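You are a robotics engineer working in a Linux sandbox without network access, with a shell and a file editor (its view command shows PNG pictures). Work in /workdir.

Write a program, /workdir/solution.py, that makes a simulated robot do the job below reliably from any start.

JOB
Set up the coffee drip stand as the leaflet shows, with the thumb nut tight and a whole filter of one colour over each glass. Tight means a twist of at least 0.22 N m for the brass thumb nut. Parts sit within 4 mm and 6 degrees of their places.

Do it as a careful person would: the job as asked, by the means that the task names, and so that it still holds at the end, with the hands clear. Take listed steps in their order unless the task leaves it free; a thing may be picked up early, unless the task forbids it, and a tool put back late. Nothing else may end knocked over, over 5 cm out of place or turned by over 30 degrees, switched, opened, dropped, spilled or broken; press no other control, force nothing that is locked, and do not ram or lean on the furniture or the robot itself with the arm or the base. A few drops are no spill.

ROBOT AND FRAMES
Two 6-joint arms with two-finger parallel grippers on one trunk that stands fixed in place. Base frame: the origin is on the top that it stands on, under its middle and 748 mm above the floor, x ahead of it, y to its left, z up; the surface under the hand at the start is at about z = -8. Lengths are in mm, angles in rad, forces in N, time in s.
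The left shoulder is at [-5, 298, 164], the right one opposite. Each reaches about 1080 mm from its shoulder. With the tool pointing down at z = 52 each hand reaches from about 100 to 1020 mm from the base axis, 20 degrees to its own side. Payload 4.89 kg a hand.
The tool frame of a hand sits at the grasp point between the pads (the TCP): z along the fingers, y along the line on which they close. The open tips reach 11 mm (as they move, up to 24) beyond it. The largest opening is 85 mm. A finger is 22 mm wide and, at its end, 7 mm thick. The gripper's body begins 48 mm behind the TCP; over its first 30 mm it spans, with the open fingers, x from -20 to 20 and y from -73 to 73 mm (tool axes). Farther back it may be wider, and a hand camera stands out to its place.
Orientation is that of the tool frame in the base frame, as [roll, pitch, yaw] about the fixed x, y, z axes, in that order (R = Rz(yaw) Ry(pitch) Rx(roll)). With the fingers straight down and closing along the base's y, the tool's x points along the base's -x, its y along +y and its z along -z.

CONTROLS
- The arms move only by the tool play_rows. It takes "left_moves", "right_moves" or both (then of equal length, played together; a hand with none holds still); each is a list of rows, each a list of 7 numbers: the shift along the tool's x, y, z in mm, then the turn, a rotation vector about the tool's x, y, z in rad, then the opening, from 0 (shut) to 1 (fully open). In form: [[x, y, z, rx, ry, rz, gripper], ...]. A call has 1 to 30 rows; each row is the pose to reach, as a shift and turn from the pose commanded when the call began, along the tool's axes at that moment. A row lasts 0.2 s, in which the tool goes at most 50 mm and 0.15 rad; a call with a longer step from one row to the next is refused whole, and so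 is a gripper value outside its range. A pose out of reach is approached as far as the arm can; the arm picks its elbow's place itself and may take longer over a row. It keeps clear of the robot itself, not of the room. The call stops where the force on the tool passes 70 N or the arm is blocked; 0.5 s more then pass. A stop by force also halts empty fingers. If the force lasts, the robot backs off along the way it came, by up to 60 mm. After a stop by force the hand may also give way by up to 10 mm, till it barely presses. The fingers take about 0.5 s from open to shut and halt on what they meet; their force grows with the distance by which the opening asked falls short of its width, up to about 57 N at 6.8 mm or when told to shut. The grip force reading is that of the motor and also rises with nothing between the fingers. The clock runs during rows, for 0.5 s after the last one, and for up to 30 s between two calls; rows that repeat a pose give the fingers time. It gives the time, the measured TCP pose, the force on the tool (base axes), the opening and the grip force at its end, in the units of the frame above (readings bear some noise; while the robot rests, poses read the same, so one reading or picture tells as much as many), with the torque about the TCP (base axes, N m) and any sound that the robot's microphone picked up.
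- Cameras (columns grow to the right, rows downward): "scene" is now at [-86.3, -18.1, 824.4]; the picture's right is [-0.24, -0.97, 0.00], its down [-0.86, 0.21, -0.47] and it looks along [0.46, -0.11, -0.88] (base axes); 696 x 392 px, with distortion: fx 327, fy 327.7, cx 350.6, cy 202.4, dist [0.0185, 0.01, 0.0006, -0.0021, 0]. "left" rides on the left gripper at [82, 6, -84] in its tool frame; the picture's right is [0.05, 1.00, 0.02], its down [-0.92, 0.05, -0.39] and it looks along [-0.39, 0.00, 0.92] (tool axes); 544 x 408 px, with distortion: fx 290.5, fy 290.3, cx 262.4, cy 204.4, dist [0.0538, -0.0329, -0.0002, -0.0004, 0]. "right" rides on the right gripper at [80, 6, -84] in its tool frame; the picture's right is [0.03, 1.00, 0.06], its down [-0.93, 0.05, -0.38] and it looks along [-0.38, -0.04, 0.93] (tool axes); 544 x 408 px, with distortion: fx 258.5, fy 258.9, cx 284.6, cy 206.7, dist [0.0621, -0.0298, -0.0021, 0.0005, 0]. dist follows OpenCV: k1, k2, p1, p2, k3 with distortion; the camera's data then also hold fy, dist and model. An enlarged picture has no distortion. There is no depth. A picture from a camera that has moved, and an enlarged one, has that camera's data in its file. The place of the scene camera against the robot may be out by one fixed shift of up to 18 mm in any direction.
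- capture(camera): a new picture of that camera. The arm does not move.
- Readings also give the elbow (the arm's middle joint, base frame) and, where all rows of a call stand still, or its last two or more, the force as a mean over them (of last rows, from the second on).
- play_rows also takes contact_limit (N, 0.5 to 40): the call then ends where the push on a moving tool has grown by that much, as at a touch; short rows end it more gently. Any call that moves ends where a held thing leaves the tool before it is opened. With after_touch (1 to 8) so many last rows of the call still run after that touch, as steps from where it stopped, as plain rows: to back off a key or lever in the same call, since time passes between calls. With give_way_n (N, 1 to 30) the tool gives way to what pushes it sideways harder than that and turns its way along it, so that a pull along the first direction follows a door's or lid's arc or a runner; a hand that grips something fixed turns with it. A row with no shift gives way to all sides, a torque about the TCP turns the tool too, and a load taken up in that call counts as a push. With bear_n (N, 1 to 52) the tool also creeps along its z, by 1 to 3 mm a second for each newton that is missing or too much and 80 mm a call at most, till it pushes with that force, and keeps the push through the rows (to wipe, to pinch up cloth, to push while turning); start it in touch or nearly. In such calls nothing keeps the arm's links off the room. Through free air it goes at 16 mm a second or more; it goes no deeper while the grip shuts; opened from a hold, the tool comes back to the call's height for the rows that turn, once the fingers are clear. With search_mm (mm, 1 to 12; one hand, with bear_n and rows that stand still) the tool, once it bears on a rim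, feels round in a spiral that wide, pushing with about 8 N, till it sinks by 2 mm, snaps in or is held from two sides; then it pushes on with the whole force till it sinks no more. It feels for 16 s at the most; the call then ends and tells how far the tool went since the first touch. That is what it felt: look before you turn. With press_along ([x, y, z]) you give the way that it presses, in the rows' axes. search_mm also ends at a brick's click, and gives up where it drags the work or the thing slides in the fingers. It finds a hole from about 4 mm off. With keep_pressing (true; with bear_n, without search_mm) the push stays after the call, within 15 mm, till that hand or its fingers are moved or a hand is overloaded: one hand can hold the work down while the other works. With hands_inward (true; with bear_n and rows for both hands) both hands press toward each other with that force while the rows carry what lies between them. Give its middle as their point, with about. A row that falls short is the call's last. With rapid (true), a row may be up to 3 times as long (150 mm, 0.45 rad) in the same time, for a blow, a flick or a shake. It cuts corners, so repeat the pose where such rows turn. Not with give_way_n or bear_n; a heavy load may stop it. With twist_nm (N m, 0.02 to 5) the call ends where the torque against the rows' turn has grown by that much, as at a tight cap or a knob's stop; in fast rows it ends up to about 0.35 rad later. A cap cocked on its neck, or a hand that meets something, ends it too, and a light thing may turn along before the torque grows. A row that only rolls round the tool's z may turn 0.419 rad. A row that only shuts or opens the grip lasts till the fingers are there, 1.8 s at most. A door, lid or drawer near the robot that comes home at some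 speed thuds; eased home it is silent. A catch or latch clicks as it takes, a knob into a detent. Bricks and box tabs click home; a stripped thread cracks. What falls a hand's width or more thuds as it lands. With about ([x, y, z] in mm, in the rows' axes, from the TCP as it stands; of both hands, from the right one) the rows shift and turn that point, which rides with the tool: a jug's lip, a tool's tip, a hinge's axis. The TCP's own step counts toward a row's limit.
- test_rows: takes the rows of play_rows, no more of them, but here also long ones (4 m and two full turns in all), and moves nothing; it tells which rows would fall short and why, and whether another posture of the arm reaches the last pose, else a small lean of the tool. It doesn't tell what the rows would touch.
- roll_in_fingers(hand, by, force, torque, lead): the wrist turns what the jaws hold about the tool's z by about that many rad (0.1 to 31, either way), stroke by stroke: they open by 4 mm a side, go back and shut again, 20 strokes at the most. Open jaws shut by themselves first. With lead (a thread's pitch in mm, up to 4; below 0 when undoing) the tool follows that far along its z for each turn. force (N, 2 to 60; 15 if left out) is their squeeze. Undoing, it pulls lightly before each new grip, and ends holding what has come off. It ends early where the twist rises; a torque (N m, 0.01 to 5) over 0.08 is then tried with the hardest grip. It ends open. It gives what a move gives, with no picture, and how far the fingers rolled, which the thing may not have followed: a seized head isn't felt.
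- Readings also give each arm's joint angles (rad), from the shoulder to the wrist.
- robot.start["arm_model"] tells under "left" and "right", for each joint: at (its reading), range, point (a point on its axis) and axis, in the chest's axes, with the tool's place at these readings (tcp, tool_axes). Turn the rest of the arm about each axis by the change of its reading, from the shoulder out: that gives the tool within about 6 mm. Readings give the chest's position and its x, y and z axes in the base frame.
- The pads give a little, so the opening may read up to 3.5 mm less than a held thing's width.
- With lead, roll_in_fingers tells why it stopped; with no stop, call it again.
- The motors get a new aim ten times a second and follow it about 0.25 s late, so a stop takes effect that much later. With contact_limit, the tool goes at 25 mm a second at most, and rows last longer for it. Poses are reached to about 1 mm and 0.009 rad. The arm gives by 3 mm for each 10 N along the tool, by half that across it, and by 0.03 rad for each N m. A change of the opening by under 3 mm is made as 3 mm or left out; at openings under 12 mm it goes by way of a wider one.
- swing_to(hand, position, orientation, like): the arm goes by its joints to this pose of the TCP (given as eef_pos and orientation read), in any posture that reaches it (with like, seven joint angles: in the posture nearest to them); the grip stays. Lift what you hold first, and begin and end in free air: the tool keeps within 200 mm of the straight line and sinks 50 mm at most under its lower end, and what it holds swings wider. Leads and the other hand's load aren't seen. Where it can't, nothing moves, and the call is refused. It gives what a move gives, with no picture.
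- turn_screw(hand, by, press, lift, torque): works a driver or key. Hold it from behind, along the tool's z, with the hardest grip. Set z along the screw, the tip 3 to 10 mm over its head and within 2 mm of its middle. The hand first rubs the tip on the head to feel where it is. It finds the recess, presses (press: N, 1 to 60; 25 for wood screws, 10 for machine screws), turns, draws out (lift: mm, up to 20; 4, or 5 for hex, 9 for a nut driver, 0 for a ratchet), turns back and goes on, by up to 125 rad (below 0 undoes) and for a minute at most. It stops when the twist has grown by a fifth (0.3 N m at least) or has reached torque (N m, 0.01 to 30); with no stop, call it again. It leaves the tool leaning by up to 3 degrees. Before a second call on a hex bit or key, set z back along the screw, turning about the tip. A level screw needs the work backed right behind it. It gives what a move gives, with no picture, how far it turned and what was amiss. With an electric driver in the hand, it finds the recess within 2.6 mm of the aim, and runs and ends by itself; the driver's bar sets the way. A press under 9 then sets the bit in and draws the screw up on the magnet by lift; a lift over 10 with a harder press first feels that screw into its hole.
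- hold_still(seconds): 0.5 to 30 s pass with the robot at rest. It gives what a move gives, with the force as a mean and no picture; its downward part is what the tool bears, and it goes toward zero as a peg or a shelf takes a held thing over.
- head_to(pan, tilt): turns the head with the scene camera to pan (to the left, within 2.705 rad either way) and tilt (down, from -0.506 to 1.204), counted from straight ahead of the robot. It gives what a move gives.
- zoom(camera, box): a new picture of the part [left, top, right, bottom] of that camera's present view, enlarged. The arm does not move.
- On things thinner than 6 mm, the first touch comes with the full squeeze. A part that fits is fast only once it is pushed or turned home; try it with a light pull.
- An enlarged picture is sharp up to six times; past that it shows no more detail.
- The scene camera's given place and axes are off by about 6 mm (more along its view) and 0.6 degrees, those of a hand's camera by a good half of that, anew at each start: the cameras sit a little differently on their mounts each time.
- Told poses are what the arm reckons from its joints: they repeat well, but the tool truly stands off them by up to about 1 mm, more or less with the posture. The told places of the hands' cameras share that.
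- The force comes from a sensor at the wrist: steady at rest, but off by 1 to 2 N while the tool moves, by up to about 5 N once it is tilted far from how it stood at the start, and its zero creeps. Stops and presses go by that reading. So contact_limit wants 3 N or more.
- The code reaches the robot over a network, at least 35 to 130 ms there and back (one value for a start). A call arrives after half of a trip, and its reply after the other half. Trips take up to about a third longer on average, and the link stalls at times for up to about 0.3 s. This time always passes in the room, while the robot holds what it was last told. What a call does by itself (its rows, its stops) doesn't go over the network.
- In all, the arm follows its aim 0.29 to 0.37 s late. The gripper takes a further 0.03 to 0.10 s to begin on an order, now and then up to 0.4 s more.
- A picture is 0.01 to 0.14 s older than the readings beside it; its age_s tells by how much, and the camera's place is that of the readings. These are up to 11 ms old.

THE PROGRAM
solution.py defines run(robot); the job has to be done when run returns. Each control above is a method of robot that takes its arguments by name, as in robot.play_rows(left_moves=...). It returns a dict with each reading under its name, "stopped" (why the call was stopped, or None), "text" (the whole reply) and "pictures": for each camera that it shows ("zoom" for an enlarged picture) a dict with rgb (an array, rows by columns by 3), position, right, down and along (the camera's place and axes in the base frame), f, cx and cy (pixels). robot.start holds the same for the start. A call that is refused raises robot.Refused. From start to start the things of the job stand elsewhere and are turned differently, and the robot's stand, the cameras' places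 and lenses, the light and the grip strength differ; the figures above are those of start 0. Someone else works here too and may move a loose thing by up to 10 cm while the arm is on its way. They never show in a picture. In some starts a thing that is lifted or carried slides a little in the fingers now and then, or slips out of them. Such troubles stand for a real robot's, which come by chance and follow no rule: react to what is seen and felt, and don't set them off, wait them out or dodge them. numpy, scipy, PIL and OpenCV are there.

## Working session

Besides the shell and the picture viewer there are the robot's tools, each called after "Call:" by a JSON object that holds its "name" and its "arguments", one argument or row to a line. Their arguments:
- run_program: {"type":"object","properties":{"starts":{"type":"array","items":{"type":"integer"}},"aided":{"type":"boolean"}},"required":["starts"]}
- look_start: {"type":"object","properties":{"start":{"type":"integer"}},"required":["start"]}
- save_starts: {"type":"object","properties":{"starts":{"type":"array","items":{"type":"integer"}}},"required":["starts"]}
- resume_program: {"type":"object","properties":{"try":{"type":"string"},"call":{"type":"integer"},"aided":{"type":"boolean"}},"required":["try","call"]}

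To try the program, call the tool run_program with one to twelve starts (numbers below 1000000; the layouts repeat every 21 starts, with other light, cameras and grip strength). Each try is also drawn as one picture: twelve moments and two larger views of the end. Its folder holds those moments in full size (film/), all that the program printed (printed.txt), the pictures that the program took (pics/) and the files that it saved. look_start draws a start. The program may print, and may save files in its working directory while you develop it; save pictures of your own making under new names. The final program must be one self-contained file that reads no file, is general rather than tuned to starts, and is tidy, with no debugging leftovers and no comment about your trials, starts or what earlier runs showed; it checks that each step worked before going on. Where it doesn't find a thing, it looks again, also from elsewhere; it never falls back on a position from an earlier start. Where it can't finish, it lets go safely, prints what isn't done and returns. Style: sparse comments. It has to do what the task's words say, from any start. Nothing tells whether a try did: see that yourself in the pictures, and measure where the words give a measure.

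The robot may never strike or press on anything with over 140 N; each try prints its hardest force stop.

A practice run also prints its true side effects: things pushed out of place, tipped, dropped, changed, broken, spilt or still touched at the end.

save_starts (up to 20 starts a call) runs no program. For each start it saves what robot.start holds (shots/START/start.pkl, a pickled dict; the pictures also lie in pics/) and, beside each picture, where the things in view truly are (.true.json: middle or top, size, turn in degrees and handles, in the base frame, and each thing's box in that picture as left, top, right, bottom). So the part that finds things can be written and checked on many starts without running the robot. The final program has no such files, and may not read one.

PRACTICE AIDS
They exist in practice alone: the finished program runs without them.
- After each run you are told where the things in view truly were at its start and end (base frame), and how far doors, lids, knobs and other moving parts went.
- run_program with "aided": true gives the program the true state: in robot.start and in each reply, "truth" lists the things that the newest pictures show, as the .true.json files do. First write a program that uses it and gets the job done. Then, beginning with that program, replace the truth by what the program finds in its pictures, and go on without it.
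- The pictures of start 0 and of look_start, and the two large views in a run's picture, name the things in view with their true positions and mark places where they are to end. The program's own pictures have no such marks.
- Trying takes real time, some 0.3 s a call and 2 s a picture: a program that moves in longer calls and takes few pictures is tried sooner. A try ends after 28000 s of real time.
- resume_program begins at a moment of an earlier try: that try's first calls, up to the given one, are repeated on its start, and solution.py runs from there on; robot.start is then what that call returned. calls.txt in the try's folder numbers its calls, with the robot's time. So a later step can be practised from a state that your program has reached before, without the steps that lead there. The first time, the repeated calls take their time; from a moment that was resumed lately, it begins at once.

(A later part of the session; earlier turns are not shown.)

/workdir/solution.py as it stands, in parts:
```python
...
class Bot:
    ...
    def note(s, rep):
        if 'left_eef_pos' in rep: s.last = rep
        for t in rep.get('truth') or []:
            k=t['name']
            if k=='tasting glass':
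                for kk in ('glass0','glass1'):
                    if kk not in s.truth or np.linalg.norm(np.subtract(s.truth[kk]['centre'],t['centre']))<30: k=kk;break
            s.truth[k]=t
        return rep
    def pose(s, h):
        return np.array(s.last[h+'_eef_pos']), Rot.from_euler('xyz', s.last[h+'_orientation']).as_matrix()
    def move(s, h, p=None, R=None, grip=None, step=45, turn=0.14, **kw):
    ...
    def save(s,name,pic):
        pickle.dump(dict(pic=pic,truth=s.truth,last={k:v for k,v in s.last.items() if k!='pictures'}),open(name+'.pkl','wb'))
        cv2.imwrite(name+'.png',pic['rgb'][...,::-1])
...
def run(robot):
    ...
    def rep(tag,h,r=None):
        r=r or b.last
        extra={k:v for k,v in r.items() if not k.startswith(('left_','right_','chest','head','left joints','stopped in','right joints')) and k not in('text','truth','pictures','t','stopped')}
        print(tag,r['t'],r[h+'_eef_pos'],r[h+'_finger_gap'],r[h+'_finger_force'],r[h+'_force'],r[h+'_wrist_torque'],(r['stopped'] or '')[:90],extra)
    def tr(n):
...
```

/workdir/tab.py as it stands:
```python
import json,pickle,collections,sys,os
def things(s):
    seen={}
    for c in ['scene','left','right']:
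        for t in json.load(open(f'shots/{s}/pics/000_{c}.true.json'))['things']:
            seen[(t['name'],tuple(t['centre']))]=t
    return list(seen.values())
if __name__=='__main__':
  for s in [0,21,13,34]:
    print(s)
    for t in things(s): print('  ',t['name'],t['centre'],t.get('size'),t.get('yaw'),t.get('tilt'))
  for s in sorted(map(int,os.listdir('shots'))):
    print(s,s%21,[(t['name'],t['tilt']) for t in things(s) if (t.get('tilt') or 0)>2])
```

View /workdir/m.png

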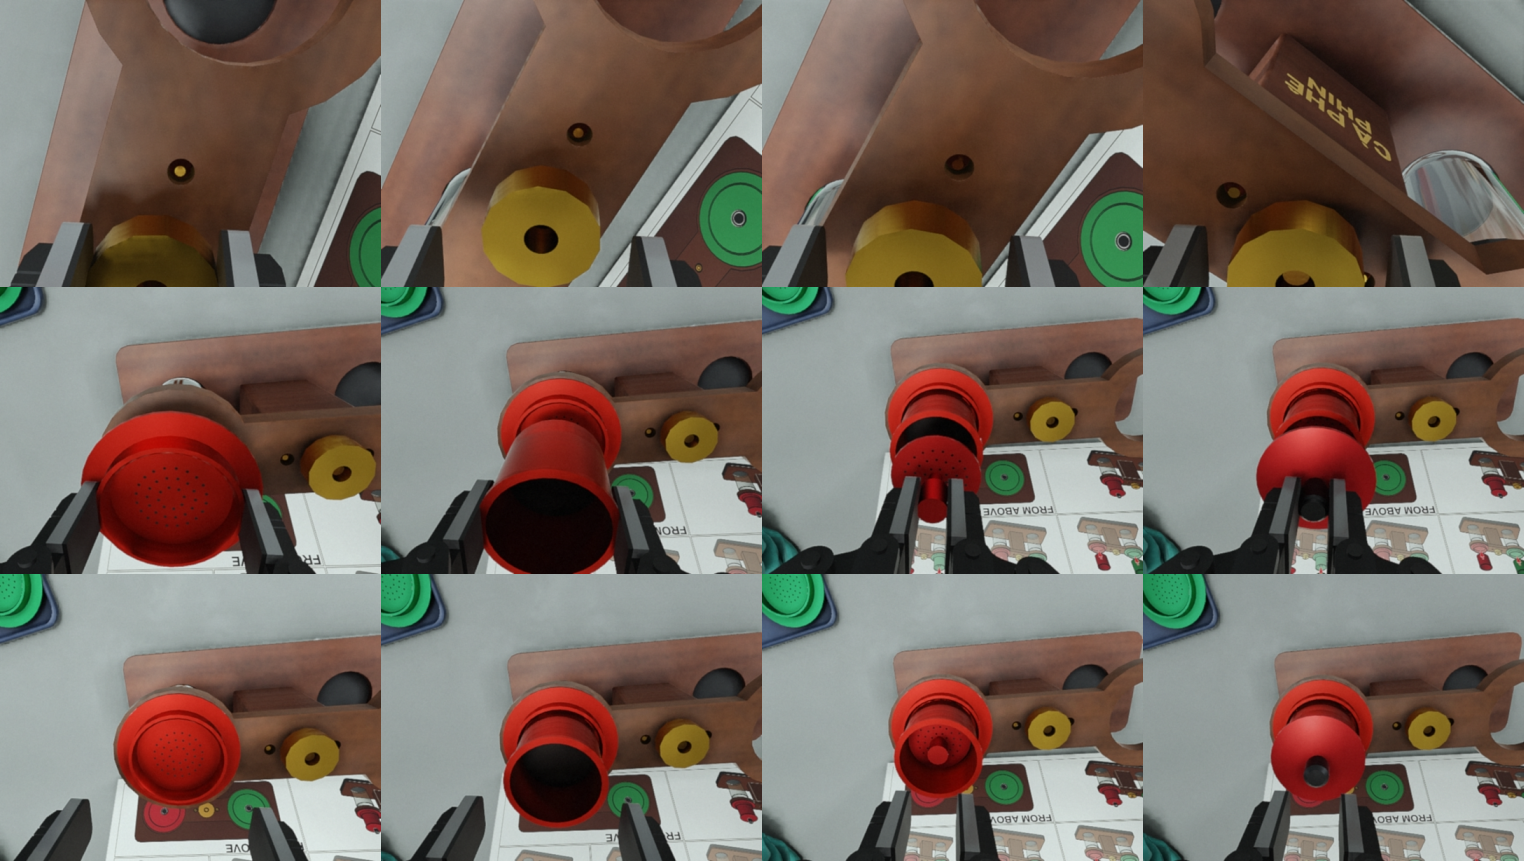

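```bash
cd /workdir/dev
cat > p1_shapes.py <<'E'
"""Sets up the coffee drip stand: glasses, bridge, thumb nut, then the filters part by part."""

from collections import namedtuple

import cv2
import numpy as np
from scipy.spatial.transform import Rotation


class Trouble(Exception):
    """A step did not work."""


# ---------------------------------------------------------------- geometry

DOWN = np.diag([-1.0, 1.0, -1.0, 1.0])
UP = np.array([0.0, 0.0, 1.0])
inverse = np.linalg.inv


def frame(turn=(0, 0, 0), place=(0, 0, 0)):
    pose = np.eye(4)
    pose[:3, :3] = cv2.Rodrigues(np.array(turn, float))[0]
    pose[:3, 3] = place
    return pose


def shift(x, y, z):
    return frame(place=(x, y, z))


def spin(angle):
    return frame((0, 0, angle))


def pitch(angle):
    return frame((0, angle, 0))


def apply(pose, points):
    return np.asarray(points) @ pose[:3, :3].T + pose[:3, 3]


def turn_of(pose):
    return Rotation.from_matrix(pose[..., :3, :3]).as_rotvec()


def heading_of(pose):
    return np.arctan2(pose[1, 0], pose[0, 0])


def tilt_of(pose):
    return np.arccos(np.clip(pose[2, 2], -1, 1))


def norm(vectors):
    return np.linalg.norm(vectors, axis=-1)


def unit(vectors):
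    return vectors / np.maximum(norm(vectors), 1e-9)[..., None]


def dot(a, b):
    return np.sum(a * b, axis=-1)


def wrap(angle):
    return (angle + np.pi) % (2 * np.pi) - np.pi


def circle(count):
    return np.arange(count) * 2 * np.pi / count


def swing(start, end):
    """Rotation vector of the shortest turn from one direction to another."""
    axis = np.cross(start, end)
    return unit(axis) * np.arctan2(norm(axis), start @ end)


# ---------------------------------------------------------------- shapes

VOID, BODY, DARK, BRASS = range(4)

# An upright prism: a rectangle of half sides hx, hy about (x, 0), grown by a radius r0..r1.
Slab = namedtuple("Slab", "z0 z1 r0 r1 stuff x hx hy", defaults=(BODY, 0, 0, 0))

# Measures of the kit at scale 1, from the middle of each thing's underside.
SPAN = 78
SHAPES = {
    "base": [Slab(0, 22, 14, 14, BODY, 0, 116, 41), Slab(22, 112, 2, 2, BODY, 0, 26, 13),
             Slab(112, 136, 4, 4, BRASS)]
    + [Slab(17.5, 22, 25.5, 25.5, VOID, x) for x in (-SPAN, SPAN)],
    "bridge": [Slab(0, 12, 1, 1, BODY, 0, 46, 21.5), Slab(0, 12, 4.7, 4.7, VOID)]
    + [Slab(0, 12, r, r, stuff, side * x) for side in (-1, 1)
       for r, stuff, x in ((42, BODY, SPAN), (27.8, VOID, SPAN), (3.6, VOID, 20))],
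    "glass": [Slab(0, 75, 24, 29), Slab(7, 75, 22, 26.7, VOID)],
    "nut": [Slab(0, 16, 15, 15), Slab(0, 16, 4.2, 4.2, VOID)],
    "saucer": [Slab(0, 6, 25, 26.5), Slab(6, 8, 39, 39), Slab(8, 18, 29.3, 29.3),
               Slab(8, 18, 26.7, 28.8, VOID)],
    "chamber": [Slab(0, 48, 25.5, 25.5), Slab(48, 50, 26.7, 26.7), Slab(15, 50, 23.3, 23.3, VOID)],
    "press": [Slab(0, 3, 22.3, 22.3), Slab(3, 14, 3.5, 3.5), Slab(14, 27, 6.5, 6.5)],
    "lid": [Slab(0, 6, 21, 22.5), Slab(6, 8, 28.5, 28.5), Slab(8, 12.5, 28.5, 7),
            Slab(12.5, 28, 7, 7, DARK)],
    "leaflet": [Slab(z, z + 30, 1, 1, BODY, 97 + z / 4, 97 - z / 4, 210) for z in range(0, 270, 30)],
    "trunk": [Slab(-20, 210, 50, 50, BODY, -80, 80), Slab(210, 900, 50, 50, BODY, -160)],
    "foot": [Slab(-20, 40, 80, 80), Slab(40, 235, 66, 66)],
}

# Width between the pads, height of the fingertips, and the most that the hand may lean at the seat.
Grip = namedtuple("Grip", "width height lean")
GRIPS = {
    "glass": Grip(57, 50, 0.95), "bridge": Grip(45, 2.5, 0.5), "nut": Grip(30, 6.5, 0.65),
    "saucer": Grip(58.6, 9.8, 0.65), "chamber": Grip(51, 29, 0.65), "press": Grip(13, 19, 0.11),
    "lid": Grip(14, 15.5, 0.65),
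}

# Height of a part's underside on the stand, and how far above that it can first touch.
Seat = namedtuple("Seat", "height depth")
SEATS = {
    "glass": Seat(17.5, 5), "bridge": Seat(112, 24), "nut": Seat(132.5, 4),
    "saucer": Seat(118, 6), "chamber": Seat(126, 10), "press": Seat(141.3, 35), "lid": Seat(170, 6),
}


def slab_offsets(slab, points):
    """How far points lie outside a slab's wall, and outside its ends."""
    x, y, z = points[..., 0], points[..., 1], points[..., 2]
    share = np.clip((z - slab.z0) / (slab.z1 - slab.z0), 0, 1)
    across = np.hypot(np.maximum(abs(x - slab.x) - slab.hx, 0), np.maximum(abs(y) - slab.hy, 0))
    return across - slab.r0 - share * (slab.r1 - slab.r0), np.maximum(slab.z0 - z, z - slab.z1)


def slab_outline(slab, z, radius, spacing):
    """Points round a slab at one height, with their outward directions."""
    count = 4 * max(4, int(radius * np.pi / 2 / spacing))
    angles = circle(count) + np.pi / count
    outward = [np.c_[np.cos(angles), np.sin(angles)]]
    core = [np.sign(outward[0]) * (slab.hx, slab.hy)]
    half = np.array([slab.hx, slab.hy])
    for normal in np.array([(1, 0), (-1, 0), (0, 1), (0, -1)]):
        along = abs(normal[::-1]) * half
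        steps = np.linspace(-1, 1, int(2 * along.sum() / spacing))
        core.append(normal * half + steps[:, None] * along)
        outward.append(np.tile(normal, (len(steps), 1)))
    core, outward = (np.pad(np.vstack(rows), ((0, 0), (0, 1))) for rows in (core, outward))
    return core + radius * outward + (slab.x, 0, z), outward


class Thing:
    def __init__(self, kind, colour=None, pose=None, scale=1.0):
        self.kind, self.colour, self.pose, self.scale = kind, colour, pose, scale
        self.slabs = SHAPES[kind]

    def __str__(self):
        return f"{self.colour} {self.kind}"

    def at(self, pose):
        return Thing(self.kind, self.colour, pose, self.scale)

    @property
    def height(self):
        return self.scale * max(slab.z1 for slab in self.slabs)

    @property
    def radius(self):
        return self.scale * max(abs(s.x) + s.hx + max(s.r0, s.r1) for s in self.slabs)

    @property
    def middle(self):
        return apply(self.pose, (0, 0, self.height / 2))

    def hull(self):
        """Points on the outer edges, in the thing's own frame."""
        rings = [slab_outline(s, z, r, 10)[0] for s in self.slabs if s.stuff != VOID
                 for z, r in ((s.z0, s.r0), (s.z1, s.r1))]
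        return self.scale * np.vstack(rings)

    def distance(self, points):
        local = apply(inverse(self.pose), points) / self.scale
        nearest = np.inf
        for slab in self.slabs:
            if slab.stuff != VOID:
                wall, end = slab_offsets(slab, local)
                outside = np.hypot(np.maximum(wall, 0), np.maximum(end, 0))
                nearest = np.minimum(nearest, outside + np.minimum(np.maximum(wall, end), 0))
        return nearest * self.scale

    def stuff_at(self, local):
        """What the thing is made of at points of its own frame, at scale 1."""
        stuff = np.full(local.shape[:-1], VOID, np.uint8)
        for slab in self.slabs:
            level = (local[..., 2] >= slab.z0) & (local[..., 2] <= slab.z1)
            level[level] = slab_offsets(slab, local[level])[0] < 0
            stuff[level] = slab.stuff
        return stuff
E
cat > p3_arm.py <<'E'


# ---------------------------------------------------------------- arms

UPPER_ARM, FOREARM, WRIST_OFFSET, KNUCKLE, TOOL = 425, 392, 134, 100, 242
WIDEST = 85.0
TWIST_RANGE = 2.9


def tip_reach(opening):
    """How far the fingertips reach beyond the TCP."""
    return np.sqrt(57.15 ** 2 - (opening / 2 - 5) ** 2) - 33.1


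def hand_balls(opening):
    """The hand as rows of x, y, z and radius in the tool frame."""
    half, tip = opening / 2, tip_reach(opening)
    finger = [(x, half + 3.5, tip - 3.5, 4) for x in (-7.5, 0, 7.5)]
    finger += [(x, half + 7 + k * k / 2, tip - 13 - 9 * k, 7.5 + k) for x in (-4, 4) for k in range(4)]
    finger += [(x, half + 9, tip - 46, 10) for x in (-10, 10)]
    finger += list(np.linspace((0, half + 23, tip - 55, 14), (0, 57, -68 - 0.28 * opening, 14), 4))
    finger += [(0, 18, -72, 22)]
    body = [(0, 0, z, 42) for z in (-125, -160, -200)]
    body += [(0, 0, -TOOL, 58), (82, 0, -103, 25), (55, 0, -115, 14), (-42, 0, -106, 26)]
    return np.vstack([finger, np.multiply(finger, (1, -1, 1, 1)), body])


def straight(start, end, count=24):
    change = inverse(start) @ end
    turn = turn_of(change)
    return np.array([start @ frame(turn * k, change[:3, 3] * k) for k in np.linspace(0, 1, count)])


def paced(path, step):
    """Poses for successive rows along a path, easing in and out."""
    changes = inverse(path[:-1]) @ path[1:]
    turns = turn_of(changes)
    costs = np.maximum(norm(changes[:, :3, 3]) / step, norm(turns) / min(0.14, step / 150))
    marks = np.r_[0, np.cumsum(costs + 1e-9)]
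    count = int(np.ceil(marks[-1])) + 1
    speeds = np.r_[0.5, np.ones(count - 2), 0.5]
    places = np.interp(np.cumsum(speeds) / speeds.sum() * marks[-1], marks, np.arange(len(path)))
    poses = []
    for place in places:
        k = min(int(place), len(changes) - 1)
        poses.append(path[k] @ frame(turns[k] * (place - k), changes[k, :3, 3] * (place - k)))
    return np.array(poses)


class Arm:
    def __init__(self, robot, side):
        self.robot, self.side = robot, side
        self.sign = 1 if side == "left" else -1
        start = robot.start
        self.foot = np.add(start["chest position"], start["arm_model"][side]["point"][0])
        self.read(start)
        self.aim, self.agreed = self.pose, 1
        self.opening = min(self.gap, WIDEST)
        self.load, self.hold = None, None
        self.camera = Camera(robot, side, self.pose)

    def read(self, reply):
        turn = Rotation.from_euler("xyz", reply[f"{self.side}_orientation"]).as_rotvec()
        self.pose = frame(turn, reply[f"{self.side}_eef_pos"])
        self.gap = reply[f"{self.side}_finger_gap"]
        self.squeeze = reply[f"{self.side}_finger_force"]
        self.force = np.array(reply[f"{self.side}_force"])
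        self.torque = np.array(reply[f"{self.side}_wrist_torque"])

    def posture(self, poses):
        """For tool poses: the margin to the limits of reach, the wrist's twist and balls round the links."""
        tcp, axis, back = poses[:, :3, 3] - self.foot, poses[:, :3, 2], poses[:, :3, 0]
        wrist = tcp - TOOL * axis
        radius = norm(wrist[:, :2])
        azimuth = np.arctan2(wrist[:, 1], wrist[:, 0])
        azimuth += self.sign * np.arcsin(np.minimum(WRIST_OFFSET / radius, 1))
        ahead = np.c_[np.cos(azimuth), np.sin(azimuth), 0 * azimuth]
        across = np.cross(UP, ahead)
        inward = -self.sign * across
        knuckle = unit(np.cross(axis, across))
        twist = np.arctan2(dot(np.cross(knuckle, back), axis), -dot(knuckle, back))
        joint = wrist - KNUCKLE * knuckle
        end = joint - WRIST_OFFSET * inward
        span = norm(end)
        bend = np.clip((span ** 2 + UPPER_ARM ** 2 - FOREARM ** 2) / (2 * span * UPPER_ARM), -1, 1)
        rise = np.arctan2(end[:, 2], dot(end, ahead)) + np.arccos(bend)
        elbow = UPPER_ARM * (np.cos(rise)[:, None] * ahead + np.sin(rise)[:, None] * UP)

        def from_shoulder(point):
            return norm(point - np.clip(dot(point, inward), 0, 140)[:, None] * inward)

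        margin = np.min([span - 162, 795 - span, radius - 215, 100 * (TWIST_RANGE - abs(twist)),
                         100 * (2.8 - abs(azimuth)), 200 * (0.85 - abs(dot(axis, across))),
                         from_shoulder(tcp - 60 * axis) - 158,
                         from_shoulder(tcp + 85 * back - 100 * axis) - 105], axis=0)
        links = [joint] + [end + k * (elbow - end) for k in (0, 0.2, 0.4, 0.7, 1)]
        return margin, twist, np.stack(links, 1) + self.foot

    def clearance(self, poses, things, opening, carried=()):
        """Least distance from the arm, and from points that it carries, to the things, for each pose."""
        balls = hand_balls(opening)
        if len(carried):
            balls = np.vstack([balls, np.pad(carried, ((0, 0), (0, 1)))])
        links = self.posture(poses)[2]
        centres = np.einsum("nij,kj->nki", poses[:, :3, :3], balls[:, :3]) + poses[:, None, :3, 3]
        centres = np.concatenate([centres, links], 1)
        radii = np.r_[balls[:, 3], np.full(links.shape[1], 58)]
        gaps = np.full(centres.shape[:2], 100.0)
        for thing in things:
            near = norm(centres - thing.middle) - radii < 1.6 * thing.radius + thing.height / 2 + 50
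            gaps[near] = np.minimum(gaps[near], thing.distance(centres[near]) - radii[near.nonzero()[1]])
        return gaps.min(1)

    def rows(self, poses):
        changes = inverse(self.aim) @ np.asarray(poses)
        return np.c_[changes[:, :3, 3], turn_of(changes),
                     np.full(len(changes), self.opening / WIDEST)].tolist()

    def play(self, poses, **options):
        """Plays poses as rows. Returns why that ended early, or None."""
        while len(poses):
            far = norm(turn_of(inverse(self.aim) @ np.asarray(poses[:30]))) > 2.95
            count = int(np.argmax(far)) + 1 if far.any() else len(far)
            batch, poses = poses[:count], poses[count:]
            reply = self.robot.play_rows(**{f"{self.side}_moves": self.rows(batch)}, **options)
            self.read(reply)
            error = inverse(batch[-1]) @ self.pose
            short = norm(error[:3, 3]) > 4 or norm(turn_of(error)) > 0.04
            stop = reply["stopped"] or ("out of reach" if "out of reach" in reply["text"] and short else None)
            if stop or "bear_n" in options:
                self.aim, self.agreed = self.pose, 1
            else:
                # Rows count from the commanded pose, which the readings only scatter about.
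                self.agreed += 1
                self.aim = batch[-1] @ frame(turn_of(error) / self.agreed, error[:3, 3] / self.agreed)
            if stop:
                return stop
        return None

    def line(self, goal, step=25.0, **options):
        return self.play(paced(straight(self.aim, goal), step), **options)

    def open_to(self, opening):
        self.opening = float(np.clip(opening, 0, WIDEST))
        self.play([self.aim])

    def polar(self, pose):
        """A pose as the wrist's bearing and distance from the foot, the height, the lean and the twist."""
        wrist = apply(pose, (0, 0, -TOOL)) - self.foot
        bearing = np.arctan2(wrist[1], wrist[0])
        level = spin(-bearing) @ pose @ DOWN
        lean = swing(UP, level[:3, 2])
        about = self.posture(pose[None])[1][0] + 0.4 * self.sign
        twist = about + wrap(heading_of(frame(-lean) @ level) - about)
        return np.array([bearing, norm(wrist[:2]), pose[2, 3], lean[0], lean[1], twist])

    def from_polar(self, values):
        bearing, radius, height, lean_x, lean_y, twist = values
        pose = spin(bearing) @ frame((lean_x, lean_y, 0), (radius, 0, 0)) @ spin(twist) @ DOWN
        pose[:3, 3] += self.foot + TOOL * pose[:3, 2]
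        pose[2, 3] = height
        return pose

    def route(self, goal, things, opening):
        """The lowest way round the foot to a pose that keeps clear of the things."""
        carried = apply(self.hold, self.load.hull()) if self.load else ()
        ends = self.polar(self.aim), self.polar(goal)
        best, best_slack = None, -12.0
        for height in np.arange(min(ends[0][2], ends[1][2]), 480, 30):
            for radius in (0, 340):
                vias = [np.r_[end[0], max(end[1], radius), max(end[2], height), end[3:]] for end in ends]
                values = np.vstack([np.linspace(ends[0], vias[0], 10), np.linspace(*vias, 45),
                                    np.linspace(vias[1], ends[1], 10)])
                path = np.array([self.from_polar(v) for v in values])
                margin = self.posture(path)[0]
                if margin.min() < min(0, margin[0], margin[-1]) - 3:
                    continue
                gaps = self.clearance(path, things, opening, carried)
                wanted = np.min([gaps[k] - 3 + 0.15 * norm(path[:, :3, 3] - path[k, :3, 3])
                                 for k in (0, -1)], axis=0)
                slack = np.min(gaps - np.minimum(wanted, 25))
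                if slack >= 0:
                    return path
                if slack > best_slack:
                    best, best_slack = path, slack
        if best is None:
            raise Trouble(f"no clear way for the {self.side} arm")
        return best

    def travel(self, goal, things, opening=None):
        opening = self.opening if opening is None else min(opening, WIDEST)
        path = self.route(goal, things, max(opening, self.gap))
        self.opening = opening
        stop = self.play(paced(path, 36.0 if self.load else 47.0))
        if stop:
            raise Trouble(f"the {self.side} arm stopped on its way: {stop}")

    def look(self, points=None, box=None):
        return self.camera.view(self.pose, points, box, hand_balls(self.gap))
E
cat > p2_vision.py <<'E'


# ---------------------------------------------------------------- pictures

def camera_frame(picture):
    pose = np.eye(4)
    axes = np.column_stack([picture["right"], picture["down"], picture["along"]])
    pose[:3, :3] = Rotation.from_matrix(axes).as_matrix()
    pose[:3, 3] = picture["position"]
    return pose


class Camera:
    def __init__(self, robot, name, carrier):
        self.robot, self.name = robot, name
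        picture = robot.start["pictures"][name]
        self.mount = inverse(carrier) @ camera_frame(picture)
        self.focal, self.centre = picture["f"], np.array([picture["cx"], picture["cy"]])
        self.size = np.array(picture["rgb"].shape[1::-1])
        self.correction = np.eye(4)
        self.balance = np.ones(3, np.float32)

    def view(self, carrier, points=None, box=None, balls=None):
        """An enlarged picture of the points, or of a box given in shares of the whole view."""
        if box is None:
            local = apply(inverse(carrier @ self.mount), points)
            pixels = self.centre + self.focal * local[:, :2] / np.maximum(local[:, 2:], 20)
            low = np.clip(pixels.min(0) - 12, 0, self.size - 80)
            high = np.clip(pixels.max(0) + 12, low + 80, self.size)
        else:
            low, high = np.reshape(box, (2, 2)) * self.size
        reply = self.robot.zoom(camera=self.name, box=[int(v) for v in (*low, *high)])
        return View(self, reply["pictures"]["zoom"], carrier, balls)


class View:
    def __init__(self, camera, picture, carrier, balls):
        self.camera = camera
E
cat > rec.py <<'E'


import pickle as _pk, sys as _sys, time as _time
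class Recorder:
    """dev only: logs all calls and replies"""
    def __init__(s, robot):
        s._r=robot; s.start=robot.start; s.Refused=robot.Refused; s.n=0; s.truth={}; s.t0=_time.time(); s.tag=''; s.t=0
        s.f=open('log.txt','w'); s._note(robot.start); s._dump('start',{},robot.start,[])
    def _note(s,rep):
        gl=[t for t in rep.get('truth') or [] if t['name']=='tasting glass']
        for t in rep.get('truth') or []:
            if t['name']!='tasting glass': s.truth[t['name']]=t
        s.glasses=gl
    def _dump(s,name,kw,rep,stack):
        rep=dict(rep); rep['pictures']={c:{k:v for k,v in p.items() if k!='rgb'} for c,p in rep.get('pictures',{}).items()}
        with open('calls.pkl','ab') as f: _pk.dump(dict(n=s.n,name=name,kw=kw,rep=rep,stack=stack,tag=s.tag),f)
    def __getattr__(s,name):
        def call(**kw):
            f=_sys._getframe(1); stack=[]
            while f and f.f_code.co_name!='run': stack.append(f.f_code.co_name); f=f.f_back
            rep=getattr(s._r,name)(**kw); s.n+=1; s._note(rep); s._dump(name,kw,rep,stack); s.t=rep.get('t',s.t)
            h=kw.get('hand') or ('left' if 'left_moves' in kw else 'right' if 'right_moves' in kw else None)
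            line=f"{s.n} t={s.t} real={_time.time()-s.t0:.0f} {name} {'<'.join(stack[:4])} [{s.tag}] { {k:(len(v) if 'moves' in k else v) for k,v in kw.items()} }"
            if h and h+'_eef_pos' in rep: line+=f" {rep[h+'_eef_pos']} gap {rep[h+'_finger_gap']} sq {rep[h+'_finger_force']} F{rep[h+'_force']} T{rep[h+'_wrist_torque']}"
            ex={k:v for k,v in rep.items() if not k.startswith(('left_','right_','chest','head','left joints','right joints','stopped in')) and k not in('text','truth','pictures','t','taken') and v}
            print(line,ex or '',file=s.f,flush=True)
            return rep
        return call
_run=run
def run(robot):
    _run(Recorder(robot))
E
cat > aided_job.py <<'E'


def upright(place, heading=0.0, lean=0.0):
    return shift(*place) @ spin(heading) @ DOWN @ pitch(-lean)

def grasp_frame(part, heading, lean):
    grip = GRIPS[part.kind]
    pivot = grip.height * part.scale + 11 + 8 * (abs(np.sin(lean)) + abs(np.cos(lean)) - 1)
    return upright((0, 0, pivot), heading, lean) @ shift(0, 0, 11 - tip_reach(grip.width * part.scale))

def viewpoint(arm, target, distance, heading, lean):
    spot = arm.camera.mount[:3, 3] + distance * np.array([-0.2, 0, 0.98])
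    return upright(target, heading, lean) @ shift(*-spot)

class Job:
    def __init__(self, robot):
        self.robot = robot
        self.arms = [Arm(robot, s) for s in ("left", "right")]
        self.scene = Camera(robot, 'scene', camera_frame(robot.start['pictures']['scene']))
        self.fixed = [Thing('trunk', pose=np.eye(4))] + [Thing('foot', pose=shift(*a.foot[:2], 0)) for a in self.arms]
        self.base, self.leaflet = Thing('base', 'wooden'), Thing('leaflet')
        self.parts = [Thing('glass', 'clear'), Thing('glass', 'clear'), Thing('bridge', 'wooden'), Thing('nut', 'brass')]
        self.parts += [Thing(k, c) for k in ('saucer', 'chamber', 'press', 'lid') for c in ('green', 'red')]
        self.active = None
    def things(self, *but):
        return [t for t in self.fixed + [self.base, self.leaflet] + self.parts if t.pose is not None and t not in but and all(t is not a.load for a in self.arms)]
    def name(self, t):
        return {'base':'phin stand base','bridge':'filter bridge','nut':'brass thumb nut','leaflet':'drip stand leaflet'}.get(t.kind, f'{t.colour} phin {t.kind}')
    def sync(self):
        R = self.robot; s = R.truth['phin stand base']['size'][0] / 260
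        for t in [self.base, self.leaflet] + self.parts[2:]:
            q = R.truth.get(self.name(t))
            if not q: continue
            if t.kind == 'leaflet':
                t.pose = shift(*q['centre'][:2], q['foot_top_z'][0]) @ spin(np.radians(q['yaw'] + 90)) @ shift(-96, 0, 0)
            else:
                t.scale = s; t.pose = shift(*q['centre']) @ spin(np.radians(q['yaw'])) @ shift(0, 0, -t.height / 2); t.q = q
        for q in R.glasses:
            g = min(self.parts[:2], key=lambda g: 45 if g.pose is None else norm(g.middle - q['centre']))
            g.scale = s; g.pose = shift(*q['centre']) @ shift(0, 0, -g.height / 2); g.q = q
    def park(self, arm):
        arm.travel(arm.from_polar([arm.sign * 1.0, 480, 340, 0, 0, -0.3*arm.sign]), self.things())
    def use(self, arm):
        if self.active not in (None, arm): self.park(self.active)
        self.active = arm
    def survey(self):
        self.robot.tag = 'survey'
        for arm in self.arms:
            if arm.pose[2, 3] < 335: arm.line(shift(0, 0, 340 - arm.pose[2, 3]) @ arm.aim, 45)
        order = sorted(self.arms, key=lambda a: a.sign * a.pose[1, 3])
        if order[1].sign * order[1].pose[1, 3] < 700: self.park(order[1])
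        for arm in order:
            self.use(arm)
            for x, y, hd in ((170, 30, -1.4), (400, 110, 0), (400, 370, 0), (400, 630, 0)):
                arm.travel(upright((x, arm.sign * y, 400), hd * arm.sign, -0.22), self.things())
                arm.look(box=(0, 0, .66, .66)); self.sync(); arm.look(box=(.34, 0, 1, .66)); self.sync()
        self.use(None)
        self.robot.head_to(pan=0.0, tilt=1.0)
        for box in ((.2, .15, .6, .75), (.4, .15, .8, .75)):
            self.scene.view(np.eye(4), box=box); self.sync()
    def go_view(self, arm, target, distance, lean, twist=None, opening=None):
        poses = np.array([viewpoint(arm, target, distance + d, h, lean + l) for d in (0, 60) for l in (0, -.2, .2, .45) for h in circle(24)])
        cost = np.repeat([0, 1, 1, 2, 2, 3, 3, 4], 24).astype(float)
        margin, tw, _ = arm.posture(poses)
        if twist is None: twist = 0.5 * arm.posture(arm.aim[None])[1][0]
        cost += abs(tw - twist)
        cost[(margin < 5) | (arm.clearance(poses, self.things(), WIDEST) < 25)] = np.inf
        if not np.isfinite(cost.min()): raise Trouble('no view')
        self.use(arm)
        arm.travel(poses[cost.argmin()], self.things(), opening)
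    def calibrate(self, arm):
        self.robot.tag = 'calib'
        for d, lean, tw in ((380, -0.2, -2.6), (270, 0.25, -1.4), (330, -0.65, 0), (240, -0.2, 0.3), (380, 0.2, 1.5), (260, -0.2, 2.6)):
            self.go_view(arm, self.base.middle - (0, 0, 25), d, lean, tw)
            arm.look(apply(self.base.pose, self.base.hull())); self.sync()
    def plan(self, part):
        width = GRIPS[part.kind].width * part.scale
        heads = (0, np.pi) if part.kind == 'bridge' else circle(24)
        opts = [(h, l) for l in (0, .1, -.1, .2, -.2, .33, -.33, .46, -.46, .6, -.6) for h in heads]
        grasps = np.array([part.pose @ grasp_frame(part, h, l) for h, l in opts])
        leans = abs(np.array(opts)[:, 1])
        hovers = shift(0, 0, 20) @ grasps @ shift(0, 0, -45)
        out = []
        for arm in self.arms:
            m1, tw, _ = arm.posture(grasps); m2 = arm.posture(hovers)[0]
            ok = np.flatnonzero(np.minimum(m1, m2) > 0)
            if not len(ok): continue
            for spare in (14, 8):
                gaps = np.min([arm.clearance(p[ok], self.things(part), width + spare) for p in (grasps, (grasps + hovers) / 2, hovers)], 0)
                far = norm(part.middle[:2] - arm.foot[:2])
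                sc = np.minimum(gaps, 6) + 0.1 * np.minimum(gaps, 20) - 8 * leans[ok] - 0.4 * abs(tw[ok]) - (spare < 10) * 1.5 - far / 200 + (arm is self.active) * 0.7 + np.minimum(np.minimum(m1, m2)[ok], 10) / 10 - 3 * (leans[ok] > GRIPS[part.kind].lean)
                k = sc.argmax(); out.append((sc[k], arm, grasps[ok[k]], hovers[ok[k]], width + spare, gaps[k], opts[ok[k]]))
        return max(out, key=lambda o: o[0])
    def around(self, t, extra):
        return t.middle + (t.radius + extra) * np.vstack([np.eye(3)[:2], -np.eye(3)[:2]])
    def pick(self, part):
        self.robot.tag = f'pick {part}'
        arm = self.plan(part)[1]
        self.go_view(arm, part.middle, 270, -0.1, None, WIDEST)
        arm.look(box=(0, 0, 1, 1)); self.sync()
        arm.look(np.vstack([apply(part.pose, part.hull()), self.around(part, 15)])); self.sync()
        for _ in range(3):
            sc, arm, grasp, hover, op, gap, o = self.plan(part); was = part.middle
            self.use(arm)
            arm.travel(hover, self.things(), op)
            arm.look(np.vstack([apply(part.pose, part.hull()), self.around(part, 8)])); self.sync()
            if norm(part.middle - was) < 2: break
            print('  MOVED', part, was, part.middle, self.robot.n)
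        stop = arm.line(grasp @ shift(0, 0, -2)@ inverse(grasp) @ straight(hover, grasp, 4)[2], 20) if part.kind not in ('glass','chamber') else None
        stop = stop or arm.line(grasp, 5, contact_limit=6)
        if stop: print('  early touch', part, (arm.pose - grasp)[:3, 3].round(1))
        w = GRIPS[part.kind].width * part.scale
        arm.open_to(w - 4.5)
        print(f'{self.robot.n} {part} {arm.side} lean {o[1]} clr {gap:.0f} w {w:.1f} gap {arm.gap} sq {arm.squeeze} tilt {part.q["tilt"]}', end=' ')
        hold = inverse(arm.pose) @ part.pose; hold[1, 3] = 0
        if arm.squeeze < 6 or abs(arm.gap - w) > 3.5:
            arm.open_to(op); arm.line(hover); raise Trouble('missed')
        arm.load, arm.hold = part, hold
        stop = arm.play(paced(np.concatenate([straight(arm.aim, shift(0, 0, 14) @ arm.aim), straight(shift(0, 0, 14) @ arm.aim, hover)]), 14))
        if stop: raise Trouble(stop)
        return arm
    def place(self, arm, part, side):
        self.robot.tag = f'place {part}'
        s = part.scale; seat = SEATS[part.kind]
        def seatpose(): return self.base.pose @ shift(side * SPAN * s, 0, seat.height * s)
        heads = np.array((0, np.pi) if part.kind == 'bridge' else circle(24))
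        best = None
        for off in ([(0, 65), (0, -65)] if part.kind == 'bridge' else [(-50, 0), (-25, 0)]):
            ends = np.array([seatpose() @ spin(h) @ inverse(arm.hold) for h in heads])
            up = {'glass': 110}.get(part.kind, seat.depth * s + 40)
            looks = np.array([shift(*(off[0] * unit(e[:2, 0]) + off[1] * unit(e[:2, 1])), up) @ e for e in ends])
            m, tw, _ = arm.posture(ends); m = np.minimum(m, arm.posture(looks)[0])
            obst = [t for t in self.things() if not (part.kind == 'press' and t.kind == 'chamber' and t.colour == part.colour)]
            g1 = arm.clearance(ends, obst, arm.gap + 9)
            g2 = arm.clearance(looks, self.things(), arm.gap, apply(arm.hold, part.hull()))
            sc = np.minimum(g1, 15) + np.minimum(g2, 20) - abs(tw - arm.posture(arm.aim[None])[1][0]) - 100 * (m < 0) + abs(off[0]) / 8
            k = sc.argmax()
            if best is None or sc[k] > best[0]: best = sc[k], heads[k], looks[k], g1[k], g2[k]
        _, h, look, g1, g2 = best
        arm.travel(look, self.things())
        part.pose = arm.pose @ arm.hold; exp = part.middle
        arm.look(np.vstack([apply(part.pose, part.hull()), apply(seatpose(), part.hull() * (1.4, 1.4, 1))])); self.sync()
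        d = part.middle - exp
        print(f'| clr {g1:.0f} {g2:.0f} inhand {d.round(1)} tilt {part.q["tilt"]} gap {arm.gap}', end=' ')
        if norm(d) > 2: arm.hold = inverse(arm.pose) @ shift(*d) @ arm.pose @ arm.hold
        if arm.squeeze < 6: raise Trouble('lost')
        end = seatpose() @ spin(h) @ inverse(arm.hold)
        above = shift(0, 0, seat.depth * s + 6) @ end
        over = shift(0, 0, look[2, 3] - end[2, 3] - 10) @ end
        stop = arm.play(paced(np.concatenate([straight(arm.aim, over), straight(over, above)]), 22))
        if stop: raise Trouble(stop)
        err = (arm.pose - above)[:2, 3]
        stop = arm.line(shift(0, 0, -5) @ end, 3, contact_limit=4)
        print(f'err {err.round(1)} touch {arm.pose[2, 3] - end[2, 3]:.1f}', end=' ')
        arm.open_to(arm.gap + (3.5 if part.kind == 'press' else 9)); arm.load = None
        part.pose = seatpose()
        arm.play(paced(np.concatenate([straight(arm.aim, over), straight(over, shift(0, 0, 25) @ look)]), 25))
        arm.look(apply(seatpose(), part.hull() * (1.4, 1.4, 1))); self.sync()
        print('=>', (part.pose - seatpose())[:3, 3].round(1), part.q['tilt'])
    def screw(self, arm, nut):
        self.robot.tag = 'screw'
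        s = nut.scale; w = 30 * s
        def at(tw):
            p = nut.pose @ grasp_frame(nut, 0, 0) @ shift(0,0,1.5)
            return p @ spin(arm.posture(p[None])[1][0] - tw)
        arm.travel(shift(0, 0, 30) @ at(2.7), self.things(nut), w + 12)
        arm.line(at(2.7), 10)
        for i in range(10):
            arm.open_to(w - 3.5)
            a = arm.aim; t0 = arm.posture(a[None])[1][0]
            rows = [[0, 0, 0, 0, 0, 5.4 * k / 16, arm.opening / 85] for k in range(1, 17)]
            rep = self.robot.play_rows(**{arm.side + '_moves': rows}, bear_n=4, twist_nm=0.15); arm.read(rep); arm.aim = arm.pose
            t1 = arm.posture(arm.pose[None])[1][0]
            arm.look(self.around(nut, 25)); self.sync()
            print('  stroke', round(t0 - t1, 2), arm.pose[:3, 3].round(1), arm.force, arm.torque[2], nut.q['centre'], nut.q['yaw'], self.base.q['yaw'], (rep['stopped'] or '')[:60])
            if rep['stopped'] and t1 > -1: break
            arm.open_to(w + 9)
            n = int(np.ceil((2.7 - t1) / .41))
            rep2 = self.robot.play_rows(**{arm.side + '_moves': [[0, 0, 0, 0, 0, -(2.7 - t1) * k / n, arm.opening / 85] for k in range(1, n + 1)]}); arm.read(rep2); arm.aim = arm.pose
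            arm.line(at(2.7))
            if rep['stopped']: break
        arm.open_to(0)
        for i in range(5):
            stop = arm.play([arm.aim @ spin(0.04 * k) for k in (0,0,0,1, 2, 3, 4, 4, 4)], bear_n=15)
            arm.look(self.around(nut, 25)); self.sync()
            print('  tight', arm.force, arm.torque[2], nut.q['yaw'], self.base.q['yaw'], stop)
            if abs(arm.torque[2]) > 0.6: break
        arm.open_to(w + 12); arm.line(shift(0, 0, 50) @ arm.aim)

def run(robot):
    j = Job(robot); j.sync(); j.survey()
    print([str(p) for p in j.parts if p.pose is None])
    for arm in j.arms: j.calibrate(arm)
    for part, side in zip(j.parts, (1, -1, 0, 0) + (1, -1) * 4):
        for attempt in range(3):
            try:
                arm = j.pick(part); j.place(arm, part, side)
                if part.kind == 'nut': j.screw(arm, part)
                break
            except Trouble as e:
                print('\n  TROUBLE', robot.n, part, e)
                arm = j.active; arm.look(box=(0, 0, 1, 1))
                if arm.load and arm.squeeze > 6: return
                if arm.load: part.pose = arm.pose @ arm.hold
                arm.load = None; j.sync(); arm.line(shift(0, 0, 60) @ arm.aim); arm.look(box=(0, 0, 1, 1)); j.sync(); print('  now', part.q['centre'], part.q['tilt'])
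    j.use(None)
E
cat p1_shapes.py p2_vision.py p3_arm.py aided_job.py rec.py > ../solution.py
cat > fake.py <<'E'
"""kinematic stand-in to catch crashes before a real run"""
import pickle,sys,os,runpy,numpy as np
from scipy.spatial.transform import Rotation as Rot
sys.path.insert(0,'/workdir'); os.chdir('/workdir')
from tab import things
class Fake:
    class Refused(Exception): pass
    def __init__(s,n):
        s.start=pickle.load(open(f'shots/{n}/start.pkl','rb')); s.T=things(n); s.start['truth']=s.T
        s.st={k:v for k,v in s.start.items() if k not in('pictures','arm_model')}; s.st['text']=''
    def play_rows(s,**kw):
        for h in('left','right'):
            rows=kw.get(h+'_moves')
            if not rows: continue
            a=np.vstack([np.zeros(7),rows]); d=np.diff(a,axis=0)
            assert len(rows)<=30 and np.linalg.norm(d[:,:3],axis=1).max()<=50
            R=Rot.from_euler('xyz',s.st[h+'_orientation'])
            s.st[h+'_eef_pos']=(s.st[h+'_eef_pos']+R.apply(a[-1,:3])).tolist(); s.st[h+'_orientation']=(R*Rot.from_rotvec(a[-1,3:6])).as_euler('xyz').tolist()
            s.st[h+'_finger_gap']=round(a[-1,6]*85+3,1); s.st[h+'_finger_force']=20; s.st['t']+=len(rows)*.2+.8
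        return dict(s.st,pictures={})
    def zoom(s,camera,box): return dict(stopped=None,text='',truth=s.T,pictures={'zoom':s.start['pictures'][camera]})
    def head_to(s,**k): return dict(s.st,pictures={})
f=Fake(int(sys.argv[1])); os.makedirs('/tmp/f',exist_ok=True); os.chdir('/tmp/f')
src=open('/workdir/solution.py').read().replace("if norm(d) > 2: arm.hold","if 0: arm.hold").replace("if part.kind == 'nut': j.screw","if 0: j.screw")
g={}; exec(compile(src,'/workdir/solution.py','exec'),g); g['run'](f); print(f.st['t'])
E
time python3 fake.py 0 2>&1 | cut -c1-110
```

```text
[]
63 clear glass right lean 0 clr 19 w 60.9 gap 59.4 sq 20 tilt 0 | clr 19 73 inhand [ -94.4 -511.8 -124.1] tilt
79 clear glass left lean 0 clr 25 w 60.9 gap 59.4 sq 20 tilt 0 | clr 19 72 inhand [-286.3  499.7 -124.1] tilt 

  TROUBLE 87 wooden bridge no clear way for the left arm
  now [234.0, -168.0, -1.0] 0

  TROUBLE 90 wooden bridge no clear way for the left arm
  now [234.0, -168.0, -1.0] 0
102 wooden bridge right lean 0 clr 53 w 48.1 gap 46.6 sq 20 tilt 0 | clr 13 53 inhand [-276.5  -21.9 -185.1] t
119 brass nut left lean -0.1 clr 4 w 32.1 gap 30.6 sq 20 tilt 0 | clr 17 51 inhand [-250.   438.5 -181.8] tilt
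136 green saucer right lean 0 clr 22 w 62.7 gap 61.2 sq 20 tilt 1 | clr 24 73 inhand [-135.8 -368.9 -168.5] ti
152 red saucer right lean 0 clr 24 w 62.7 gap 61.2 sq 20 tilt 0 | clr 23 62 inhand [-234.8  285.7 -168.5] tilt
167 green chamber right lean 0 clr 24 w 54.5 gap 53.0 sq 20 tilt 0 | clr 49 57 inhand [-175.9 -502.2 -181.4] t
183 red chamber left lean 0 clr 46 w 54.5 gap 53.0 sq 20 tilt 0 | clr 56 96 inhand [-183.3  500.7 -181.4] tilt

  TROUBLE 191 green press no clear way for the left arm
  now [423.0, -604.0, 11.0] 0
203 green press right lean 0 clr 42 w 13.9 gap 12.4 sq 20 tilt 0 | clr 63 100 inhand [ -59.2 -551.5 -224.2] ti
220 red press left lean 0 clr 31 w 13.9 gap 12.4 sq 20 tilt 0 | clr 63 100 inhand [-163.6  404.6 -224.2] tilt 

  TROUBLE 228 green lid no clear way for the left arm
  now [269.0, -466.0, 11.0] 0
240 green lid right lean -0.2 clr 27 w 15.0 gap 13.5 sq 20 tilt 0 | clr 82 100 inhand [-206.8 -424.9 -224.4] t
257 red lid left lean 0 clr 28 w 15.0 gap 13.5 sq 20 tilt 0 | clr 83 100 inhand [-260.3  415.7 -224.4] tilt 0 
Traceback (most recent call last):
  File "/workdir/dev/fake.py", line 25, in <module>
    g={}; exec(compile(src,'/workdir/solution.py','exec'),g); g['run'](f); print(f.st['t'])
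                                                              ~~~~~~~~^^^
  File "/workdir/solution.py", line 671, in run
    _run(Recorder(robot))
    ~~~~^^^^^^^^^^^^^^^^^
  File "/workdir/solution.py", line 640, in run
    j.use(None)
    ~~~~~^^^^^^
  File "/workdir/solution.py", line 478, in use
    if self.active not in (None, arm): self.park(self.active)
                                       ~~~~~~~~~^^^^^^^^^^^^^
  File "/workdir/solution.py", line 476, in park
    arm.travel(arm.from_polar([arm.sign * 1.0, 480, 340, 0, 0, -0.3*arm.sign]), self.things())
    ~~~~~~~~~~^^^^^^^^^^^^^^^^^^^^^^^^^^^^^^^^^^^^^^^^^^^^^^^^^^^^^^^^^^^^^^^^^^^^^^^^^^^^^^^^
  File "/workdir/solution.py", line 427, in travel
    path = self.route(goal, things, max(opening, self.gap))
  File "/workdir/solution.py", line 422, in route
    raise Trouble(f"no clear way for the {self.side} arm")
Trouble: no clear way for the left arm
real	0m4.947s
user	0m4.894s
sys	0m0.176s
```

```bash
cd /workdir/dev; sed 's/^        if best is None:$/        if best is None:\n            np.set_printoptions(suppress=True,linewidth=200); print(np.round(ends,2), margin[::4].round(), self.posture(path)[1][::4].round(1))/' p3_arm.py > /tmp/p3.py; cat p1_shapes.py p2_vision.py /tmp/p3.py aided_job.py rec.py > ../solution.py; python3 fake.py 0 2>&1 | cut -c1-300 | sed -n 4,6p
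```

```text
[[ -1.02 816.78 217.52  -0.    -0.     0.1 ]
 [  1.   480.   340.     0.     0.    -0.3 ]] [ 30. -17. -75. -79. -54. -30.  -7.  16.  39.  60.  81. 102. 121. 140. 152. 152. 152.] [-0.1 -0.1 -0.1 -0.1 -0.1 -0.2 -0.2 -0.3 -0.3 -0.4 -0.4 -0.5 -0.5 -0.6 -0.6 -0.6 -0.6]
```

```bash
cd /workdir/dev; sed -i 's/for radius in (0, 340):/for ring in ((0, 2000), (340, 680)):/; s/max(end\[1\], radius), max/np.clip(end[1], *ring), max/' p3_arm.py; cat p1_shapes.py p2_vision.py p3_arm.py aided_job.py rec.py > ../solution.py; for s in 0 2 3 4 5 6 7 10 12 14 15 17 18 20; do echo == $s $(python3 fake.py $s 2>&1 | awk '/lean/{ if ($6!=0 || $8<6 || $19<6) printf "%s %s %s l%s c%s/%s; ", $2,$3,substr($4,1,1),$6,$8,$19; next} {print}' | cut -c1-400); done
```

```text
== 0 [] brass nut l l-0.1 c4/17; green lid r l-0.2 c27/82; 431.6000000000002
== 2 ['brass nut'] Traceback (most recent call last): File "/workdir/dev/fake.py", line 25, in <module> g={}; exec(compile(src,'/workdir/solution.py','exec'),g); g['run'](f); print(f.st['t']) ~~~~~~~~^^^ File "/workdir/solution.py", line 671, in run _run(Recorder(robot)) ~~~~^^^^^^^^^^^^^^^^^ File "/workdir/solution.py", line 631, in run arm = j.pick(part); j.place(arm, part, side) File "/workdir/solution.py", line 532, in pick arm = self.plan(part)[1] ~~~~~~~~~^^^^^^ File "/workdir/solution.py", line 514, in plan grasps = np.array([part.pose @ grasp_frame(part, h, l) for h, l in opts]) ~~~~~~~~~~^~~~~~~~~~~~~~~~~~~~~~~~~ ValueError: matmul: Input operand 0 does not have enough dimensions (has 0, gufunc core with signature (n?,k),(k,m?)->(n?,m?) requires 1)
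== 3 [] green saucer l l-0.2 c27/25; green chamber r l-0.1 c21/55; 413.6000000000003
== 4 [] red saucer l l-0.1 c20/21; green chamber r l0.1 c10/46; 381.6000000000001
== 5 [] red saucer l l-0.1 c25/22; green chamber r l-0.2 c19/59; green lid l l-0.2 c30/78; 423.2000000000002
== 6 [] clear glass l l-0.1 c36/20; green press r l-0.1 c21/56; green lid r l-0.2 c16/72; 404.20000000000016
== 7 ['red lid'] brass nut l l-0.1 c20/16; red saucer l l-0.46 c42/27; red chamber l l-0.1 c16/45; red press l l-0.1 c11/58; Traceback (most recent call last): File "/workdir/dev/fake.py", line 25, in <module> g={}; exec(compile(src,'/workdir/solution.py','exec'),g); g['run'](f); print(f.st['t']) ~~~~~~~~^^^ File "/workdir/solution.py", line 671, in run _run(Recorder(robot)) ~~~~^^^^^^^^^^^^^^^^^ File "/workdir/solution.py", line 631, in run arm = j.pick(part); j.place(arm, part, side) File "/workdir/solution.py", line 532, in pick arm = self.plan(part)[1] ~~~~~~~~~^^^^^^ File "/workdir/solution.py", line 514, in plan grasps = np.array([part.pose @ grasp_frame(part, h, l) for h, l in opts]) ~~~~~~~~~~^~~~~~~~~~~~~~~~~~~~~~~~~ ValueError: matmul: Input operand 0 does not have enough dimensions (has 0, gufunc core with signature (n?,k),(k,m?)->(n?,m?) requires 1)
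== 10 [] red saucer l l-0.2 c19/25; green lid l l-0.2 c27/83; 406.40000000000026
== 12 [] clear glass l l-0.33 c39/21; brass nut l l-0.1 c25/15; red press l l-0.1 c37/60; red lid l l-0.33 c38/76; 369.60000000000014
== 14 [] red saucer l l-0.1 c20/21; red lid l l-0.2 c19/76; 403.2000000000001
== 15 [] clear glass r l-0.1 c33/23; brass nut l l-0.2 c13/17; red saucer l l-0.2 c26/40; green lid r l0.1 c18/81; 431.00000000000017
== 17 [] green saucer l l-0.46 c27/20; green chamber l l-0.1 c32/39; red chamber r l-0.2 c23/46; red lid l l-0.33 c21/69; 409.20000000000016
== 18 [] red saucer l l-0.33 c23/27; red lid l l-0.1 c21/77; 409.4000000000001
== 20 [] red saucer l l-0.33 c39/23; red lid l l-0.1 c27/81; 417.4000000000001
```

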